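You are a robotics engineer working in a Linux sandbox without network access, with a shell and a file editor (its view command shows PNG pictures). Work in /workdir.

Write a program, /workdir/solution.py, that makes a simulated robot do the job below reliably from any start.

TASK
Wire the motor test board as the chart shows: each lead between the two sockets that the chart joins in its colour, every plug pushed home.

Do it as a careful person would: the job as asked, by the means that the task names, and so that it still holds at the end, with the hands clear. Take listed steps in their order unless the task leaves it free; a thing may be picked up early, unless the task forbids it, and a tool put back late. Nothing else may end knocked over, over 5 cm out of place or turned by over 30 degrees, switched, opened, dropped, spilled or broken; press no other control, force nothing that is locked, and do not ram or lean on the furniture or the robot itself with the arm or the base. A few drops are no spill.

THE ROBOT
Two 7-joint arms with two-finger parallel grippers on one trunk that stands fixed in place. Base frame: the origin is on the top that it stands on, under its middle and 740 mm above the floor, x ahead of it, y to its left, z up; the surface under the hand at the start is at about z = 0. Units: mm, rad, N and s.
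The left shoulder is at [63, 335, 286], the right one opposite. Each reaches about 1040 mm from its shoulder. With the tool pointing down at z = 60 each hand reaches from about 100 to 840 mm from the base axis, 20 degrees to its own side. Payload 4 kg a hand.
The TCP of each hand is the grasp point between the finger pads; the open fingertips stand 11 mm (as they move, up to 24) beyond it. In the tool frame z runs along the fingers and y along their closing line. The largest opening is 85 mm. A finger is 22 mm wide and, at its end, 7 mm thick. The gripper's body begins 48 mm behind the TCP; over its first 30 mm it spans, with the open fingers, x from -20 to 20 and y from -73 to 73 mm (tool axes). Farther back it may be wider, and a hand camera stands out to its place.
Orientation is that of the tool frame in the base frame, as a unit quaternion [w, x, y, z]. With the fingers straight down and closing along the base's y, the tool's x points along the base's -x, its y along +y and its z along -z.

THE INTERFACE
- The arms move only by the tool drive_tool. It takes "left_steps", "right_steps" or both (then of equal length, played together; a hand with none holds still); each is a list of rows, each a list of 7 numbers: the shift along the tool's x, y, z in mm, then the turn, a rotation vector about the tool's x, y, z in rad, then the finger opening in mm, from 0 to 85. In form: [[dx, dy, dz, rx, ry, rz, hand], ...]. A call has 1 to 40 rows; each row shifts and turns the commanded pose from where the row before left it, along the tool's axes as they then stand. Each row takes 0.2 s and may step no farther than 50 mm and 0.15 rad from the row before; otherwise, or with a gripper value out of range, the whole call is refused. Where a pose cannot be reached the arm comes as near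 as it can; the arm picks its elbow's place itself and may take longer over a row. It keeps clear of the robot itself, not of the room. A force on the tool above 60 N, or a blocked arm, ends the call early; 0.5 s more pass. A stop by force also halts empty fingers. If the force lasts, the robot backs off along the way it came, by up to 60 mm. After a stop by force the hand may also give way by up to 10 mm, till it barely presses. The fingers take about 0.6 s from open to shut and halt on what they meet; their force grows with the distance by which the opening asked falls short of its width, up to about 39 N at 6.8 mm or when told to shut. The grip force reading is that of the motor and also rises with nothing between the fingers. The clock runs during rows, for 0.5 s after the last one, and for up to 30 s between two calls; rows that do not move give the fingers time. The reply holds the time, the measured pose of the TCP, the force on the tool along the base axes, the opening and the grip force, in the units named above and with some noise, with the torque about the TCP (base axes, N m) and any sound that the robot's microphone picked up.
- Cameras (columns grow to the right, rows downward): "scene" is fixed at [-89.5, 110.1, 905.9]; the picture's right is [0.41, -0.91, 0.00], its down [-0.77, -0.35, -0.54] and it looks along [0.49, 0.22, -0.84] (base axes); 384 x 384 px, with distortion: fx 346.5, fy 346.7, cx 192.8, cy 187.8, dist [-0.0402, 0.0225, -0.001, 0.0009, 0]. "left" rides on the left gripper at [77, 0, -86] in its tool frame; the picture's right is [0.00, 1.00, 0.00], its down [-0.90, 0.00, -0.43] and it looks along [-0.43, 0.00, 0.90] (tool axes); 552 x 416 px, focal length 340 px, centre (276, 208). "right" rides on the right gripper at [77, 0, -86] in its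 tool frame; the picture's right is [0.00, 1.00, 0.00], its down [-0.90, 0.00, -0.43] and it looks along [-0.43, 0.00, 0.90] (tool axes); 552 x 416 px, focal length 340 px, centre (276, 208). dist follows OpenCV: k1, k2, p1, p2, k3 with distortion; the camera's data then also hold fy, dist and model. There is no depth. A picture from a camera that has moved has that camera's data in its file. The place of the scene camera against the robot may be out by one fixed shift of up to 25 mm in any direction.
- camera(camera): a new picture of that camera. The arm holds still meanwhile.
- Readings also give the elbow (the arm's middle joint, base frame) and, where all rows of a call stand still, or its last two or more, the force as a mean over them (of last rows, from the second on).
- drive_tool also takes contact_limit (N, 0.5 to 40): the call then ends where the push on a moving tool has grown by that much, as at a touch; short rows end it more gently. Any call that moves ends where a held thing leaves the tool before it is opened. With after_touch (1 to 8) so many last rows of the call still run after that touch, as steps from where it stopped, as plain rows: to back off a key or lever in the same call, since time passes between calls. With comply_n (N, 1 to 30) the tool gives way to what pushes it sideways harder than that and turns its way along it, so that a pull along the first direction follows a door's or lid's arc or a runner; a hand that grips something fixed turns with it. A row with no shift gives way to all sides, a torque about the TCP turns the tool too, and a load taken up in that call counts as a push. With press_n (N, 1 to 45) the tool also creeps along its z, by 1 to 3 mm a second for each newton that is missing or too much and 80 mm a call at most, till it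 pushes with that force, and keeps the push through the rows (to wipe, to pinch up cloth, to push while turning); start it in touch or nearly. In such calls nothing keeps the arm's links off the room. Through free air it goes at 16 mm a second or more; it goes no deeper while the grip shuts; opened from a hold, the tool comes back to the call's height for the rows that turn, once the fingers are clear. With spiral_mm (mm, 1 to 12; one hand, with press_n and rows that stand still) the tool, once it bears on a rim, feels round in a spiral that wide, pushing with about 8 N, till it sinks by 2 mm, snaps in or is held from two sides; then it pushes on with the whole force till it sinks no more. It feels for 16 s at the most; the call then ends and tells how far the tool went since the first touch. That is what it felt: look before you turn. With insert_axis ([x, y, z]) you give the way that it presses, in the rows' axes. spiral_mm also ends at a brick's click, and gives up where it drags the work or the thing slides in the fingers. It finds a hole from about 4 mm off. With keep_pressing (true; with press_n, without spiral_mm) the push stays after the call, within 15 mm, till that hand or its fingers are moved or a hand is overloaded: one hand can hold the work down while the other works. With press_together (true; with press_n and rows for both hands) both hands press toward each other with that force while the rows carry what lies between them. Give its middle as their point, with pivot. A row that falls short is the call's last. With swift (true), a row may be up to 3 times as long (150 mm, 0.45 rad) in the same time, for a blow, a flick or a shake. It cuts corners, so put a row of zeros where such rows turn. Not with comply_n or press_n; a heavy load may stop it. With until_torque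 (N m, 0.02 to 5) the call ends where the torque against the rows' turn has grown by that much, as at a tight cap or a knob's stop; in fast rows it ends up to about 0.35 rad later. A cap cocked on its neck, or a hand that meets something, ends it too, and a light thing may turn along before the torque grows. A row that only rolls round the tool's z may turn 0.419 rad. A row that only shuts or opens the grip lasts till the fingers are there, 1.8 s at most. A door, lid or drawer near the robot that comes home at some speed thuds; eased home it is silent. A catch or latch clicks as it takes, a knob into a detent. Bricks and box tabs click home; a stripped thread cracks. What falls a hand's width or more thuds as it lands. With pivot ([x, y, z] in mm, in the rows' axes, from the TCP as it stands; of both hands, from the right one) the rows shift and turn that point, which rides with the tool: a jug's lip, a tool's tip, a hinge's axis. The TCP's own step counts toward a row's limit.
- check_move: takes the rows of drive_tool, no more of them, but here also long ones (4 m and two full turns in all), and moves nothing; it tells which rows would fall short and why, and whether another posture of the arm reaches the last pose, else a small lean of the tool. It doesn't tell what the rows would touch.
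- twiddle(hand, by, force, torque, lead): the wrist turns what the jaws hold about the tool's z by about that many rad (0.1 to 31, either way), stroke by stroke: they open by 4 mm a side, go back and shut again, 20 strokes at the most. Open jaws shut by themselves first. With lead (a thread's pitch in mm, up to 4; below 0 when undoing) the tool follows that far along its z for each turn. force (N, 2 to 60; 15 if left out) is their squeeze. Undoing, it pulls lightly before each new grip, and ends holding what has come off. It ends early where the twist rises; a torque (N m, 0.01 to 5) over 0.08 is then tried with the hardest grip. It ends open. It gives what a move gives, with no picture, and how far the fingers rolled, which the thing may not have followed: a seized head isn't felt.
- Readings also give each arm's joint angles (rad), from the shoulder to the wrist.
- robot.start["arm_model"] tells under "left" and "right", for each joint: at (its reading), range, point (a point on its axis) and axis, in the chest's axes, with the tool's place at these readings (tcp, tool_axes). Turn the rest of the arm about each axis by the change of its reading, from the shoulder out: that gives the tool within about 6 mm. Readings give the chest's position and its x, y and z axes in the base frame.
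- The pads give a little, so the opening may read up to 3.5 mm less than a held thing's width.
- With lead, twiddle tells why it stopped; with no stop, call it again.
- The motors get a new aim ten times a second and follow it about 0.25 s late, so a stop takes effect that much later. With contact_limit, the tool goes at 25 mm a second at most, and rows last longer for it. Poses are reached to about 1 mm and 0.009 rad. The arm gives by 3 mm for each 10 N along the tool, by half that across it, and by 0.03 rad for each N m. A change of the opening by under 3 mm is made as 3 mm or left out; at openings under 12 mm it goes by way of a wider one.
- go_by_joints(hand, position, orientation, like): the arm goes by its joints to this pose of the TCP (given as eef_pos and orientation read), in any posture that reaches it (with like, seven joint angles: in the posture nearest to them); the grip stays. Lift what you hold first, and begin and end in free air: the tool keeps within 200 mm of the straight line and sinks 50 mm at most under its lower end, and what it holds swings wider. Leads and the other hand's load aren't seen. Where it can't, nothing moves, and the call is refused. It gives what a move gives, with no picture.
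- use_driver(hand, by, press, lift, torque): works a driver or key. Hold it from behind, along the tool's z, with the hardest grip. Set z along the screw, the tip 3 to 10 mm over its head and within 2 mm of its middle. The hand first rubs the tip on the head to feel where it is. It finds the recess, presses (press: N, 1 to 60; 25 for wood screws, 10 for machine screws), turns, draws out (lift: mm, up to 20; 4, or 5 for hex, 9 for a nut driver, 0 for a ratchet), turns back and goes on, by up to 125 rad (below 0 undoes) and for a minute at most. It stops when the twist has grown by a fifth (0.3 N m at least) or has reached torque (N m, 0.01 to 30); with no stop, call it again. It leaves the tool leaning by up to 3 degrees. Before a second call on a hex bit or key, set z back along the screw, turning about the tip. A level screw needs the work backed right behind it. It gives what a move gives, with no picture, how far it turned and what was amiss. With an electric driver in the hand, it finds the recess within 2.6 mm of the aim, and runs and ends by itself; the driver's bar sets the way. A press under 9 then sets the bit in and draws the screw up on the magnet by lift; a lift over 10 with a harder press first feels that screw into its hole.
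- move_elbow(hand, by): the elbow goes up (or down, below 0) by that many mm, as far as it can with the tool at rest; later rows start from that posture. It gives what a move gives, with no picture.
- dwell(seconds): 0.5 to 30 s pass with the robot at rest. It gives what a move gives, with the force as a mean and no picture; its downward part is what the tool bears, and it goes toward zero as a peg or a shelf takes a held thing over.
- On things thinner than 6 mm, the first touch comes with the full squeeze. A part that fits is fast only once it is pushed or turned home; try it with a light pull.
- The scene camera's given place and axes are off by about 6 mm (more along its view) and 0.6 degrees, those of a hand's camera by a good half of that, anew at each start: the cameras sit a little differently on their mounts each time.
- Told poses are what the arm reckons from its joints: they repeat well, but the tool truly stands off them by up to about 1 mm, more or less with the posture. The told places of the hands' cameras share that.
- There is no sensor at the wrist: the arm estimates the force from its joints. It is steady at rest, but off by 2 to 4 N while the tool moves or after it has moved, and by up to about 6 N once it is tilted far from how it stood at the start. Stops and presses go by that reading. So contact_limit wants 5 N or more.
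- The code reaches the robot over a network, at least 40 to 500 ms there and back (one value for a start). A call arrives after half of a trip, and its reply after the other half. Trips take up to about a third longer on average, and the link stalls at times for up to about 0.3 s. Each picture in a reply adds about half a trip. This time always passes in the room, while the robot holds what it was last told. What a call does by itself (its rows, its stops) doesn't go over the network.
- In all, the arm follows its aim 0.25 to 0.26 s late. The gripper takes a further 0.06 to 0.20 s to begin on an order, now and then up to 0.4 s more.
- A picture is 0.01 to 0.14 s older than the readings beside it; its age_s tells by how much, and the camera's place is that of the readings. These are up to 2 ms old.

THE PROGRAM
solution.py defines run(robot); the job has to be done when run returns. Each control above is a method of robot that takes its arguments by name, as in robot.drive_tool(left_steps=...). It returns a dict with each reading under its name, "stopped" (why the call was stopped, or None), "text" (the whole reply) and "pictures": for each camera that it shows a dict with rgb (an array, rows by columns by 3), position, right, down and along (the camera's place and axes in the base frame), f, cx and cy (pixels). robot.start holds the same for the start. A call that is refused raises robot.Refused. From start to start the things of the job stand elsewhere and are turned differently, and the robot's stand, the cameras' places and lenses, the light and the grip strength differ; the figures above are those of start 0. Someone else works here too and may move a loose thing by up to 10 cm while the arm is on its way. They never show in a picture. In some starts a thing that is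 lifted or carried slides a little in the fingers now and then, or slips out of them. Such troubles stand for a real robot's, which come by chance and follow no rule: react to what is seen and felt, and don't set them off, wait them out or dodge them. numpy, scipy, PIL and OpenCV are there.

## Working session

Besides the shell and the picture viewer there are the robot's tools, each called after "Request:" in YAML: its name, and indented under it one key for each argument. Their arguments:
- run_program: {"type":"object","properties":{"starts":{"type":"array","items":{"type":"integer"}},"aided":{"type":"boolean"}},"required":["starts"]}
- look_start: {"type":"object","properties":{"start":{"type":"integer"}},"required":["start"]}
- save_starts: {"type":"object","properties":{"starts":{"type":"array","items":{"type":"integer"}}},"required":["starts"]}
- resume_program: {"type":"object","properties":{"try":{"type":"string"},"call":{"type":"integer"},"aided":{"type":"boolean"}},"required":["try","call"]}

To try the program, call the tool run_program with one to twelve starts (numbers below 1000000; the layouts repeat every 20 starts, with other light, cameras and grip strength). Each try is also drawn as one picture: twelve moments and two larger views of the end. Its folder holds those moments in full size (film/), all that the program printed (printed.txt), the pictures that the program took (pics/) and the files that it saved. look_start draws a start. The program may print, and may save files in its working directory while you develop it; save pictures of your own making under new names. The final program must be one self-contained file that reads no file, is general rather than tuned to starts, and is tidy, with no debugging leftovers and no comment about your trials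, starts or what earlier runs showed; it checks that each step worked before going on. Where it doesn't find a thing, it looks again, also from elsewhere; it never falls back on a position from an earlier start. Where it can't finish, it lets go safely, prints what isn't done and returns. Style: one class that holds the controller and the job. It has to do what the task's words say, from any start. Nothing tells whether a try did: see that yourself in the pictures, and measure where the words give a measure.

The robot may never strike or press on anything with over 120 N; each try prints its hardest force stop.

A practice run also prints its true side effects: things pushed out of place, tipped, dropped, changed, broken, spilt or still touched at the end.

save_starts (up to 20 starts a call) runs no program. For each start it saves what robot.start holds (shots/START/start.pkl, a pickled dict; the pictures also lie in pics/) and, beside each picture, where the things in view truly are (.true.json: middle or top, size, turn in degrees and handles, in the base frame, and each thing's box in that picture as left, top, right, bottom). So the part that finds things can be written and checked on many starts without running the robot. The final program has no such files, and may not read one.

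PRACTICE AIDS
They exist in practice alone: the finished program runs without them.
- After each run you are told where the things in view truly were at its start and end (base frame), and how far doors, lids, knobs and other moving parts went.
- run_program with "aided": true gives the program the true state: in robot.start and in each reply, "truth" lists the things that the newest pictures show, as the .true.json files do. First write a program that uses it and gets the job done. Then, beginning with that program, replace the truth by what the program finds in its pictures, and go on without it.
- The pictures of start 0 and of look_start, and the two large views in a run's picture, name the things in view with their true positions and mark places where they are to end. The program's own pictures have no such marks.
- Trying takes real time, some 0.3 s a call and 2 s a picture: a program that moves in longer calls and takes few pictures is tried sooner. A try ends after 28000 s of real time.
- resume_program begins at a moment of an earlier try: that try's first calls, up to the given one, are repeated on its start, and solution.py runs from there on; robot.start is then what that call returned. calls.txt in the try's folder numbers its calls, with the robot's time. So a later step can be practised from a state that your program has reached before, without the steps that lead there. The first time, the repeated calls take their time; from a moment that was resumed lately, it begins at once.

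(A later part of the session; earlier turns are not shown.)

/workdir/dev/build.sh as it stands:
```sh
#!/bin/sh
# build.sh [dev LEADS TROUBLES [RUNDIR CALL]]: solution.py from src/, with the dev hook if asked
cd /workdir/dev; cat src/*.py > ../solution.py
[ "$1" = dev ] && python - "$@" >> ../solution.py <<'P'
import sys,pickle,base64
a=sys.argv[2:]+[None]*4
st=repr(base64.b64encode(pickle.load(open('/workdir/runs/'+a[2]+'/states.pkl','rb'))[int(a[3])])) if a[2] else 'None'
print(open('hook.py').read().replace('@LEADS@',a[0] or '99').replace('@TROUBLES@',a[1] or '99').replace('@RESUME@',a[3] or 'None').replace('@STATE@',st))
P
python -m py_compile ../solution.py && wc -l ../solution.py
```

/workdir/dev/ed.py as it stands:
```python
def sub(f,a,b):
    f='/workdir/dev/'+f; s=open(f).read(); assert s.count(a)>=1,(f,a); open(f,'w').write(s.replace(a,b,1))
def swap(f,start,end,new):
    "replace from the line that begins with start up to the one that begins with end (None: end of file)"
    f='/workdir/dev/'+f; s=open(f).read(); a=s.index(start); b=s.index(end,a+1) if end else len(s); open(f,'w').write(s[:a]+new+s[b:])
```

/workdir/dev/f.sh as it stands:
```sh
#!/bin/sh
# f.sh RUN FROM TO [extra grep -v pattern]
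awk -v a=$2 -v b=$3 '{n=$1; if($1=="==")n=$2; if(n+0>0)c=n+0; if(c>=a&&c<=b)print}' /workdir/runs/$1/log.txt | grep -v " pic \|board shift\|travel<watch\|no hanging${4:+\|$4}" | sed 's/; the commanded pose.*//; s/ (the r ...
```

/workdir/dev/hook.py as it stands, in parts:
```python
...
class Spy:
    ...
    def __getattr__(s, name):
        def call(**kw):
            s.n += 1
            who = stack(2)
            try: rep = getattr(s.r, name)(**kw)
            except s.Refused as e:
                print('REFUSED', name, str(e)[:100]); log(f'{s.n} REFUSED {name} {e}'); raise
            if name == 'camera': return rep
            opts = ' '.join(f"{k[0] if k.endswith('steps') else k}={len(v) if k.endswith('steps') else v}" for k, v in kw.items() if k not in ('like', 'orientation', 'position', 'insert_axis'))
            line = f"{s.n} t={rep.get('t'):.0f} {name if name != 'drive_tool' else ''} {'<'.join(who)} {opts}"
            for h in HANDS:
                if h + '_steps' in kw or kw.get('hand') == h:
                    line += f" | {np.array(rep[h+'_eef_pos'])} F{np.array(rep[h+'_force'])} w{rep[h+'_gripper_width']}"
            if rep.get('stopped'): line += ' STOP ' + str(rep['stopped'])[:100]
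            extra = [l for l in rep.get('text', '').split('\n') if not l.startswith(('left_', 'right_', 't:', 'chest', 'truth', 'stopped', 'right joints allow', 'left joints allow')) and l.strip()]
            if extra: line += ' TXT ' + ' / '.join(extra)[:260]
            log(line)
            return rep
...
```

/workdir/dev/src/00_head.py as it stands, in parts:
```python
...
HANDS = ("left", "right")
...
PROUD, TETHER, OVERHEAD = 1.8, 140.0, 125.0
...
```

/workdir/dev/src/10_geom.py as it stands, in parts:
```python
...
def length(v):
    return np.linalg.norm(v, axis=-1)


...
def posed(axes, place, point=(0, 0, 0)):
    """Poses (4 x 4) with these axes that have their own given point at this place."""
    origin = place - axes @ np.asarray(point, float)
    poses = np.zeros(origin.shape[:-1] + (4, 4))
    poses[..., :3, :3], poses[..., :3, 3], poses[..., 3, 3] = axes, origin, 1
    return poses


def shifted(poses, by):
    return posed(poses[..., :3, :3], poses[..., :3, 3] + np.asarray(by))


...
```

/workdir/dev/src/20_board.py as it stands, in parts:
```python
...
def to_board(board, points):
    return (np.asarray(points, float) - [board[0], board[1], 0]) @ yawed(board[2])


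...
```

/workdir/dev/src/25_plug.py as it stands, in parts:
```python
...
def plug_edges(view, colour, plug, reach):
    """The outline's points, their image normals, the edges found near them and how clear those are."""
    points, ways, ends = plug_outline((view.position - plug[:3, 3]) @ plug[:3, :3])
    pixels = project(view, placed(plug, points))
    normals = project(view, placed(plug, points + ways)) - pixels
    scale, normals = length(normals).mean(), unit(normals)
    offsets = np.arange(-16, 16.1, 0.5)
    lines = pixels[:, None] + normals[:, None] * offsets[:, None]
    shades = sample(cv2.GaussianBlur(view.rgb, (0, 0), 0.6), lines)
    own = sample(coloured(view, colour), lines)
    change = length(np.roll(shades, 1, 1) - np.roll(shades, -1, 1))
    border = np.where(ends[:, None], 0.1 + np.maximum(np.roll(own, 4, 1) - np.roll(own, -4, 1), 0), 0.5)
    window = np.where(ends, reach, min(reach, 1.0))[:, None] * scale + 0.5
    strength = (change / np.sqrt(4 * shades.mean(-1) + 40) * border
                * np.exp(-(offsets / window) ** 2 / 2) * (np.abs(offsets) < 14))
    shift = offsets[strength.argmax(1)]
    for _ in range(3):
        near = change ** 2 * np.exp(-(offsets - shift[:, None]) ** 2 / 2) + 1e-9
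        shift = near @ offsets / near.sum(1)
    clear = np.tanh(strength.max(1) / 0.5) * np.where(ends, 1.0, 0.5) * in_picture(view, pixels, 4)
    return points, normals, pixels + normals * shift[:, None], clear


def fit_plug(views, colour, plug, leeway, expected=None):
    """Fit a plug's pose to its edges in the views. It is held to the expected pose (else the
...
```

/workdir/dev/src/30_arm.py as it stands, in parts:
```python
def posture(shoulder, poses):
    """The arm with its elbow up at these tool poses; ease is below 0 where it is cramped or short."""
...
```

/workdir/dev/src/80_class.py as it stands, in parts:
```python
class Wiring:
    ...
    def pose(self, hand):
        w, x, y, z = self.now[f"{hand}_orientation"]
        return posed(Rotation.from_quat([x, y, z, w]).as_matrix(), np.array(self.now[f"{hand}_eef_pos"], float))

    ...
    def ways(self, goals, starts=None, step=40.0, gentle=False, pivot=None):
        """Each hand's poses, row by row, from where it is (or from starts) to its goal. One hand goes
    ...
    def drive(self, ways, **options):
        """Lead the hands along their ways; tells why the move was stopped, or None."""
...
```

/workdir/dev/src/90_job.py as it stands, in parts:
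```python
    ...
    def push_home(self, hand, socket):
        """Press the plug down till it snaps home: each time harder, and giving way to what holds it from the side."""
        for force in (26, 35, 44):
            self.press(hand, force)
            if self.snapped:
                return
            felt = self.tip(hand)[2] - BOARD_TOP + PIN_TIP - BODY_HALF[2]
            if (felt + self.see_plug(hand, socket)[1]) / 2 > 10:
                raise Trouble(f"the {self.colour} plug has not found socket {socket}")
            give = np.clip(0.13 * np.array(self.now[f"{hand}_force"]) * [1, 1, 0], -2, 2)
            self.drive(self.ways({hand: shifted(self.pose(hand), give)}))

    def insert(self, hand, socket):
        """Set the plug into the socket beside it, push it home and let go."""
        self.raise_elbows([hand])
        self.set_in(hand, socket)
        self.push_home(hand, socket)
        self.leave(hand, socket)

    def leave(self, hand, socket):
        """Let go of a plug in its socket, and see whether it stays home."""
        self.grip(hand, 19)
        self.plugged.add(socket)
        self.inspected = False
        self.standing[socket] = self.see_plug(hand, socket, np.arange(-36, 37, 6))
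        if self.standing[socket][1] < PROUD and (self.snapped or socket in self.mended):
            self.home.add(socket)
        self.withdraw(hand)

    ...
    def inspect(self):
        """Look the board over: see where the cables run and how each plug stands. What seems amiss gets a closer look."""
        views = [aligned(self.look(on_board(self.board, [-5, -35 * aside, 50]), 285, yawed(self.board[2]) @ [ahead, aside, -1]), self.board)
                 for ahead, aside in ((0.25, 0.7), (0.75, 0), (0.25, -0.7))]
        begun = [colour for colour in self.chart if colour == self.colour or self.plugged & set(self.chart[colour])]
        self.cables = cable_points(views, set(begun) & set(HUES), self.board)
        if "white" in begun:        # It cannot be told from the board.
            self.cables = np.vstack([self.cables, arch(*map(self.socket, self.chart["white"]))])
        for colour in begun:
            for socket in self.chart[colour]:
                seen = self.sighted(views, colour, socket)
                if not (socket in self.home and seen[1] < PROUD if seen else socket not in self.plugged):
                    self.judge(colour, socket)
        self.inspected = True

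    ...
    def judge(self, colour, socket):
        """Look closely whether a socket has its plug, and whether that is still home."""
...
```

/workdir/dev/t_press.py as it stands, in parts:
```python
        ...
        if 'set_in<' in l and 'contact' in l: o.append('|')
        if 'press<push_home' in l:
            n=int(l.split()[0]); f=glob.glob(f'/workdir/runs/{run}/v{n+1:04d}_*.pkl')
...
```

```bash
cd /workdir/dev; grep -ac "pop" ../runs/022_start*/log.txt | cut -d: -f2 | tr '\n' ' '; W=250 ./f.sh 022_start14 755 772 | sed 's/TXT hardest.*//' ; for r in $(cd ../runs; ls -d 022_*); do grep -a "press<push_home" ../runs/$r/log.txt | grep -av "=26" | sed 's/press<push_home//; s/TXT hardest.*//' | cut -c1-120 | sed "s/^/$r /"; done
```

```text
0 0 0 0 0 0 0 0 0 0 0 0 755 t=1328  carry<plug_first l=15 r=15 | [533.2 519.  280.6] F[ 0.9 -0.5 -0.8] w11.8 | [495.  414.5 185.6] F[-0.6 -2.   1.1] w11.8 
   check_hold sup0.48 at [530.3 511.6 259.9] pin [  6.9  17.8 -54. ] ERR [-1.4 -1.4 -0.9] tilt 19/20
   hold left [-2.3 -0.3 22. ] slant 34.6 ok=True
   check_hold sup0.50 at [500.  426.7 167.4] pin [ -0.7  -0.8 -57.3] ERR [-0.  -0.3  0.4] tilt 1/2
   hold right [-1.6 -0.5 22.4] slant 32.7 ok=True
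758 t=1330  plug_first<attempt r=8 l=8 | [532.6 518.2 166.5] F[ 0.6 -1.3 -1.1] w11.8 | [494.9 414.8  84.7] F[ 0.9 -1.6  0.1] w11.8 
759 t=1331  hover<set_in r=1 | [492.7 413.6  81.5] F[ 0.4 -0.9 -0.6] w11.8 
   check_hold sup0.52 at [498.1 426.2  63. ] pin [ -0.1  -0.3 -57.3] ERR [ 0.1  0.1 -0. ] tilt 0/1
   hold right [-1.5 -0.7 23. ] slant 33.1 ok=True
761 t=1332  hover<set_in r=1 | [495.6 412.8  80.6] F[ 0.9 -1.8 -1.9] w11.8 
762 t=1333  set_in<insert r=6 contact_limit=6 | [494.9 414.   73.6] F[0.1 1.1 1.1] w11.8 
763 t=1335  press<push_home r=6 press_n=26 | [495.1 414.2  66.9] F[ -5.3 -13.6  23.2] w11.8 
   proud 4.5 sup0.00 at [498.8 426.1  48.5] pin [ -0.   -0.  -57.3] ERR [-1.2 -0.9  0.5] tilt 0/2
765 t=1336  push_home<insert r=1 | [495.  414.1  66.8] F[-4.2 -9.5 21.8] w11.8 
766 t=1338  press<push_home r=6 press_n=35 | [495.2 415.2  65.7] F[ -8.7 -16.9  34. ] w11.8 
   proud 4.2 sup0.00 at [498.8 426.1  48.2] pin [ -0.   -0.  -57.3] ERR [-1.2 -0.9  0.2] tilt 0/3
768 t=1339  push_home<insert r=1 | [495.  415.   65.5] F[ -4.6 -10.7  30.8] w11.8 
769 t=1341  press<push_home r=6 press_n=44 | [495.2 415.8  56.1] F[ 0.9 -2.   1.3] w11.8 STOP stopped in row 6 (right hand): the arm was blocked (hand on something outside)
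770 t=1342  grip<leave r=1 | [495.6 415.6  56.1] F[ 1.5 -1.8  4.5] w18.9 
   proud 0.0 sup0.00 at [498.8 426.1  44. ] pin [ -0.   -0.  -57.3] ERR [-1.2  0.1  0. ] tilt 0/0
772 t=1349  withdraw<leave r=18 contact_limit=15 | [464.1 335.4 194.5] F[-0.9 -0.3  1. ] w18.9 
== 772 advance blue held=['left'] plugged=['1', '2', '3', 'A', 'B', 'HIGH', 'LOW', 'MED', 'N', 'RUN', 'START']
022_start10 199 t=463   l=6 press_n=35 | [260.9  13.8  60. ] F[-3.8 -8.4 33.9] w12.0 TXT heard: snap
022_start10 270 t=614   r=6 press_n=35 | [263.  -76.9  64. ] F[-2.7 -3.5 32.2] w12.0
022_start10 273 t=618   r=6 press_n=44 | [262.  -76.1  56.1] F[-2.9 -1.2 44.8] w12.0 TXT heard: snap
022_start10 518 t=1105   l=6 press_n=35 | [261.3  66.3  60.6] F[-1.5  1.  32.6] w12.0 TXT heard: snap
022_start10 604 t=1280   l=6 press_n=35 | [205.5  12.9  59.9] F[-3.2  0.2 35.5] w12.0
022_start11 576 t=1297   l=6 press_n=35 | [253.7 -59.3  58.5] F[-1.3  5.8 34.7] w12.0
022_start11 579 t=1301   l=6 press_n=44 | [253.7 -59.3  58.4] F[-0.4  6.3 42.7] w12.0
022_start13 166 t=338   l=6 press_n=35 | [ 361.2 -119.8   68.4] F[-6.7  7.5 35.4] w12.1
022_start13 169 t=341   l=6 press_n=44 | [ 360.4 -119.1   56.3] F[-6.8  9.3 46.1] w12.1 TXT heard: snap
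022_start14 87 t=145   r=6 press_n=35 | [434.6 348.9  63.7] F[ -6.4 -15.3  34.8] w11.8 TXT heard: snap
022_start14 766 t=1338   r=6 press_n=35 | [495.2 415.2  65.7] F[ -8.7 -16.9  34. ] w11.8 
022_start14 769 t=1341   r=6 press_n=44 | [495.2 415.8  56.1] F[ 0.9 -2.   1.3] w11.8 STOP stopped in row 6 (right hand): the arm wa
022_start18 103 t=232   r=6 press_n=35 | [366.9 -64.5  62.9] F[-5.6 -1.5 33.6] w12.0
022_start18 106 t=236   r=6 press_n=44 | [366.6 -64.9  59.1] F[-7.1 -2.9 42.9] w12.0 TXT heard: snap
022_start24 408 t=846   r=6 press_n=35 | [ 380.  -213.7   60.5] F[-4.1  1.5 35. ] w11.9 TXT heard: snap
022_start3 514 t=1111   l=6 press_n=35 | [261.7  66.9  59.6] F[-0.5 -1.6 32.2] w12.0 TXT heard: snap
```

```bash
cd /workdir/dev && W=330 ./f.sh 022_start11 569 600 'travel<' | sed 's/STOP stopped.*TXT//; s/sup0.00 at.*ERR/ERR/' | cut -c1-170; W=330 ./f.sh 022_start10 600 607 | sed 's/STOP stopped.*TXT//; s/sup0.00 at.*ERR/ERR/' | cut -c1-170
```

```text
571 t=1290  regrip<mend l=29 contact_limit=12 | [252.6 -59.2  59.1] F[ 0.  -0.7  2.9] w23.6
572 t=1292  grip<regrip l=1 | [253.6 -58.9  58.7] F[0.8 0.4 2.4] w12.4
573 t=1294  press<push_home l=6 press_n=26 | [253.7 -59.1  58.5] F[-0.7  4.7 26.3] w12.0
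   proud -0.8 ERR [-0.2 -0.2 -0.8] tilt 0/1
575 t=1295  push_home<mend l=1 | [253.7 -59.1  58.5] F[-0.9  4.2 26.5] w12.0
576 t=1297  press<push_home l=6 press_n=35 | [253.7 -59.3  58.5] F[-1.3  5.8 34.7] w12.0
   proud -1.0 ERR [-0.2 -0.2 -1. ] tilt 0/1
578 t=1299  push_home<mend l=1 | [253.7 -59.2  58.5] F[ 0.   4.6 34.1] w12.0
579 t=1301  press<push_home l=6 press_n=44 | [253.7 -59.3  58.4] F[-0.4  6.3 42.7] w12.0
   proud -0.2 ERR [-0.2 -0.2 -0.2] tilt 0/1
581 t=1302  push_home<mend l=1 | [253.7 -59.3  58.4] F[-1.5  5.  42.5] w12.0
582 t=1305  grip<leave l=1 | [253.4 -59.4  59.8] F[-1.1  0.2  2.1] w18.8
   proud -1.0 ERR [-0.2 -0.2 -1. ] tilt 0/1
584 t=1307  withdraw<leave l=14 contact_limit=15 | [253.9 -60.1  56.5] F[-1.1  0.3  4. ] w18.8 STOP stopped in row 2 (left hand): the force on the tool changed by as much
585 t=1309  withdraw<leave l=13 contact_limit=15 | [262.7 -62.2  68.4] F[-2.1 -2.7  2.6] w19.2 STOP stopped in row 6 (left hand): the force on the tool changed by as much
586 t=1314  withdraw<leave l=14 contact_limit=15 | [ 294.5 -115.1  168.7] F[-1.1  1.   1.9] w18.8
== 586 advance brown held=[] plugged=['1', '2', '3', 'A', 'B', 'COM', 'HIGH', 'IN', 'L', 'LOW', 'MED', 'N', 'RUN', 'START']
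589 t=1322 move_elbow raise_elbows<travel hand=left by=28.20446825907004 | [ 307.4 -158.4  232.7] F[ 0.  -1.3 -0.7] w85.2
   inspect 2:0.0 MED:-0.2 HIGH:0.0 3:-0.2 1:0.0 LOW:0.2 B:-0.5 RUN:0.0 A:0.0 START:0.0 N:0.0 COM:-0.5 L:-0.5 IN:-1.0 1049
600 t=1275  set_in<insert l=6 contact_limit=6 | [205.4  12.5  70.7] F[-2.6 -2.5  0.6] w12.0 STOP stopped in row 6 (left hand): the force on the tool changed by as much as
601 t=1277  press<push_home l=6 press_n=26 | [205.5  13.   64.5] F[-3.4  1.7 23.6] w12.0
   proud 3.8 ERR [ 0.3  0.4 -0.2] tilt 0/1
603 t=1278  push_home<insert l=1 | [205.4  12.7  61.5] F[-4.  -0.9 18.4] w12.0 TXT heard: snap
604 t=1280  press<push_home l=6 press_n=35 | [205.5  12.9  59.9] F[-3.2  0.2 35.5] w12.0
605 t=1282  grip<leave l=1 | [205.5  13.   59.9] F[-1.5 -0.3  1.8] w18.7
   proud -0.8 ERR [ 0.3  0.4 -0.8] tilt 0/0
607 t=1290  withdraw<leave l=17 contact_limit=15 | [255.8  76.9 175.4] F[-2.  -0.4 -0.7] w18.7
== 607 advance brown held=['right'] plugged=['1', '2', '3', 'A', 'B', 'COM', 'HIGH', 'IN', 'LOW', 'MED', 'N', 'RUN', 'START']
```

```bash
cd /workdir/dev && W=400 ./f.sh 022_start11 530 570 'travel<\|hang\|close_in\|take\|check_hold' | sed 's/STOP stopped.*TXT/STOP/; s/sup0.00 at.*ERR/ERR/' | cut -c1-170
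```

```text
   hold right [-2.1 -0.5 22.4] slant 34.9 ok=True
531 t=1164  plug_first<attempt l=10 r=10 | [263.6 -12.7  83.2] F[-1.4 -2.2  0.3] w12.0 | [256.  -80.3 186.6] F[-2.7 -0.7  2.2] w12.0
532 t=1166  hover<set_in l=6 | [253.5  16.5  80.6] F[-1.2 -3.8  0.3] w12.0
   hold left [-1.9  0.3 22.1] slant 32.7 ok=True
534 t=1167  hover<set_in l=1 | [254.2  17.4  80.4] F[-2.9 -3.9 -0.1] w12.0
536 t=1174  press<set_in l=6 press_n=15 spiral_mm=6 | [254.   16.3  65.4] F[-2.7 -2.8  1.9] w12.0 STOP stopped in row 6 (left hand): it sank and bears again, or is held f
537 t=1176  press<push_home l=6 press_n=26 | [254.2  16.3  60.7] F[-3.1 -0.5 22.9] w12.0 TXT heard: snap
538 t=1178  grip<leave l=1 | [254.2  16.4  60.7] F[-2.4 -2.2  0.6] w18.8
   proud -0.5 ERR [-0.3 -0.2 -0.5] tilt 0/2
540 t=1185  withdraw<leave l=17 contact_limit=15 | [299.   87.  177.1] F[-4.  -2.5  1.2] w18.8
== 540 advance brown held=['right'] plugged=['1', '2', '3', 'A', 'B', 'COM', 'HIGH', 'L', 'LOW', 'MED', 'N', 'RUN', 'START']
   hold right [-2.3 -0.2 22.2] slant 34.6 ok=True
543 t=1194  plug_second<attempt r=16 | [267.2 -32.   82.9] F[-0.4 -1.8  1.3] w12.0
544 t=1196  hover<set_in r=5 | [255.8 -59.7  80.5] F[ 0.4 -1.1  1.2] w12.0
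   hold right [-2.2 -0.5 22.6] slant 34.8 ok=True
546 t=1198  hover<set_in r=1 | [254.8 -58.9  80.3] F[ 0.8 -1.5  2.3] w12.0
548 t=1202  press<push_home r=6 press_n=26 | [255.2 -58.6  61.1] F[-4.5 -3.3 27.6] w12.0 TXT heard: snap
549 t=1204  grip<leave r=1 | [254.9 -58.5  61.4] F[-3.3  0.4  1.8] w18.8
   proud 2.2 ERR [-0.2 -0.2  2.2] tilt 0/1
553 t=1216  withdraw<leave r=14 contact_limit=15 | [ 334.3 -119.2  189.3] F[ 0.1 -1.8  2.2] w18.8
== 554 advance brown held=[] plugged=['1', '2', '3', 'A', 'B', 'COM', 'HIGH', 'IN', 'L', 'LOW', 'MED', 'N', 'RUN', 'START']
556 t=1230 move_elbow raise_elbows<travel hand=right by=76.21877065058413 | [ 331.1 -211.   216.4] F[-2.5 -1.2  2.9] w85.2
   closer IN proud (np.float64(-1.061429659059914), np.float64(2.25))
567 t=1267 move_elbow raise_elbows<travel hand=right by=67.72493533787474 | [ 294.1 -133.8  174.7] F[-2.2  0.   0.7] w85.2
   inspect 2:0.0 MED:-0.2 HIGH:0.0 3:-0.2 1:0.0 LOW:0.2 B:-0.5 RUN:0.0 A:0.0 START:0.0 N:0.0 COM:-0.5 L:-0.5 IN:-1.0 933
== 568 advance brown held=[] plugged=['1', '2', '3', 'A', 'B', 'COM', 'HIGH', 'IN', 'L', 'LOW', 'MED', 'N', 'RUN', 'START']
```

```bash
cd /workdir/dev && export OMP_NUM_THREADS=1 && python - <<'E'
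from ed import *
sub('src/90_job.py','''        if self.standing[socket][1] < PROUD and (self.snapped or socket in self.mended):
''','''        if self.snapped or socket in self.mended and self.standing[socket][1] < PROUD:
''')
sub('src/90_job.py','''                if not (socket in self.home and seen[1] < PROUD if seen else socket not in self.plugged):
                    self.judge(colour, socket)''','''                home = seen and socket in self.home and max(seen[1], self.standing[socket][1]) < PROUD
                if not home and (seen or socket in self.plugged):
                    self.judge(colour, socket)''')
swap('src/90_job.py','''            give = np.clip(''','''    def insert(self''','''            for _ in range(3):
                side = np.array(self.now[f"{hand}_force"]) * [1, 1, 0]
                if length(side) > 4:
                    self.drive(self.ways({hand: shifted(self.pose(hand), np.clip(0.13 * side, -2, 2))}))
                if self.snapped:
                    return

''')
E
cat t_plan.py | head -30; python t_plan.py 14 0 3 2>&1 | tail -30
```

```text
from load import *
CH=dict(blue=['COM','N'],white=['LOW','1'],yellow=['MED','2'],red=['HIGH','3'],purple=['RUN','B'],green=['START','A'],brown=['L','IN'])
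class F2(Fake):
    def move_elbow(s,**k): return s.now
    def go_by_joints(s,hand,position,orientation,like):
        s.job.o+=' JOINTS'; w,x,y,z=orientation; s.set(hand,posed(Rotation.from_quat([x,y,z,w]).as_matrix(),np.array(position))); return s.now
rng=np.random.default_rng(0)
class J(Wiring):
    def width(s,h): return 12
    def picture(s,h): pass
    def insert(s,hand,socket):
        T=s.pose(hand); s.o+=f" {hand[0]}:{socket} az{np.degrees(wrap(bearing(T[:3,0])-s.board[2])):.0f}"
        s.hover(hand,s.socket(socket)); s.move(hand,shifted(s.pose(hand),-19*UP)); s.o+=f' k{crushing(s.cables,s.pose(hand)):.1f}'; s.leave(hand,socket)
    def check_hold(s,*a): pass
    def inspect(s): s.inspected=True
    def see_plug(s,*a): return 0,0
    def withdraw(s,h): super().withdraw(h); s.o+=f' z{s.pose(h)[2,3]:.0f}'
    def route(s,stops,leg,others=None):
        t=time.time(); n=[0]
        def l(i,j): n[0]+=1; return leg(i,j)
        r=super().route(stops,l,others); s.rt+=time.time()-t
        if r is None:
            s.o+=f' NONE{n[0]}'
            if os.environ.get('WHY'):
                print('stops',len(next(iter(stops.values()))),'hind',s.hindrance(chosen(stops,[0,1])),'legs',n[0])
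                for h in stops:
                    P=stops[h][:2]; a=posture(s.shoulder[h],P); print('  ',h,P[:,:3,3].ravel(),'az',np.degrees(azimuth_of(P)),'roll',a.roll,'ease',a.ease,'room',s.room(h,P,s.opening[h]))
        return r
    def pick(s):
        while True:
14: 9s
  yellow r:2 az-55 k0.0 z188 l:MED az125 k0.0 z188 c4.4 rows297 ease0.16 4s/1
  red r:HIGH az-125 k0.0 z188 l:3 az115 k0.0 z188 c7.1 rows425 ease0.02 5s/2
  white r:1 az-45 k0.1 z188 l:LOW az95 k0.0 z188 c3.2 rows283 ease0.07 7s/3
  purple r:B az-25 k0.0 z188 l:RUN az-85 k0.0 z188 c5.1 rows296 ease0.19 8s/3
  green l:A az105 k0.2 z188 r:START az-35 k0.0 z188 c3.2 rows280 ease0.23 7s/1
  blue l:COM az115 k0.0 z188 r:N az-65 k0.5 z188 c6.1 rows287 ease0.01 9s/2
  brown r:IN az-45 k0.5 z188 l:L az105 k0.0 z188 c4.6 rows302 ease0.04 15s/7
0: 9s
  yellow r:2 az-45 k0.0 z188 l:MED az115 k0.0 z188 c4.4 rows280 ease0.05 4s/1
  red r:HIGH az-135 k0.0 z188 l:3 az105 k0.0 z188 c5.5 rows265 ease0.11 5s/1
  white r:1 az-35 k0.1 z188 l:LOW az85 k0.0 z188 c3.0 rows263 ease0.07 5s/1
  purple r:B az-25 k0.0 z188 l:RUN az-95 k0.0 z188 c4.6 rows314 ease0.19 7s/2
  green l:A az115 k0.7 z188 r:START az-35 k0.0 z188 c3.6 rows262 ease0.22 6s/1
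  blue r:N az-65 k0.3 z188 l:COM az95 k0.0 z188 c4.3 rows301 ease0.06 9s/3
  brown r:IN az-45 k0.3 z188 l:L az105 k0.0 z188 c3.2 rows272 ease0.00 11s/4
3: 8s
  yellow l:2 az50 k0.0 z188 r:MED az120 k0.0 z188 c5.2 rows320 ease-0.00 4s/2
  red NONE245 NONE233 r:HIGH az160 k1.1 z187 l:3 az50 k0.0 z188 c10.0 rows400 ease0.02 13s/10
  white r:1 az-40 k2.1 z188 l:LOW az70 k0.0 z188 c4.8 rows292 ease0.01 7s/4
  purple l:B az70 k0.3 z188 r:RUN az-70 k0.0 z188 c5.1 rows297 ease0.18 6s/3
  green l:A az70 k0.2 z188 r:START az-50 k0.0 z188 c3.4 rows331 ease0.08 10s/6
  blue l:N az40 k0.0 z188 r:COM az20 k0.0 z180 c3.5 rows317 ease0.03 11s/5
  brown r:IN az-30 k0.1 z188 l:L az20 k0.0 z188 c4.3 rows285 ease0.14 8s/1
```

```bash
cd /workdir/dev && python - <<'E'
from ed import *
sub('hook.py','''            if rep.get('stopped'): line''','''            for h in HANDS:
                if JOB.board is not None:
                    w, x, y, z = rep[h + '_orientation']; P = posed(Rotation.from_quat([x, y, z, w]).as_matrix(), np.array(rep[h + '_eef_pos'], float))
                    e = np.array(rep[h + '_elbow']); d = length(e - posture(JOB.shoulder[h], P).elbow); g = 410 - to_board(JOB.board, e)[0]
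                    if d > 170 or g < 140: line += f' ELB{h[0]}{d:.0f}/{g:.0f}'
            if rep.get('stopped'): line''')
sub('hook.py',"'right joints allow', 'left joints allow'))","'right joints allow', 'left joints allow', 'stops so far', 'hardest press'))")
E
./build.sh dev 99 14; rm -rf ../runs/01[3-5]_*/pics ../runs/016_*/pics
```

```text
2018 ../solution.py
```

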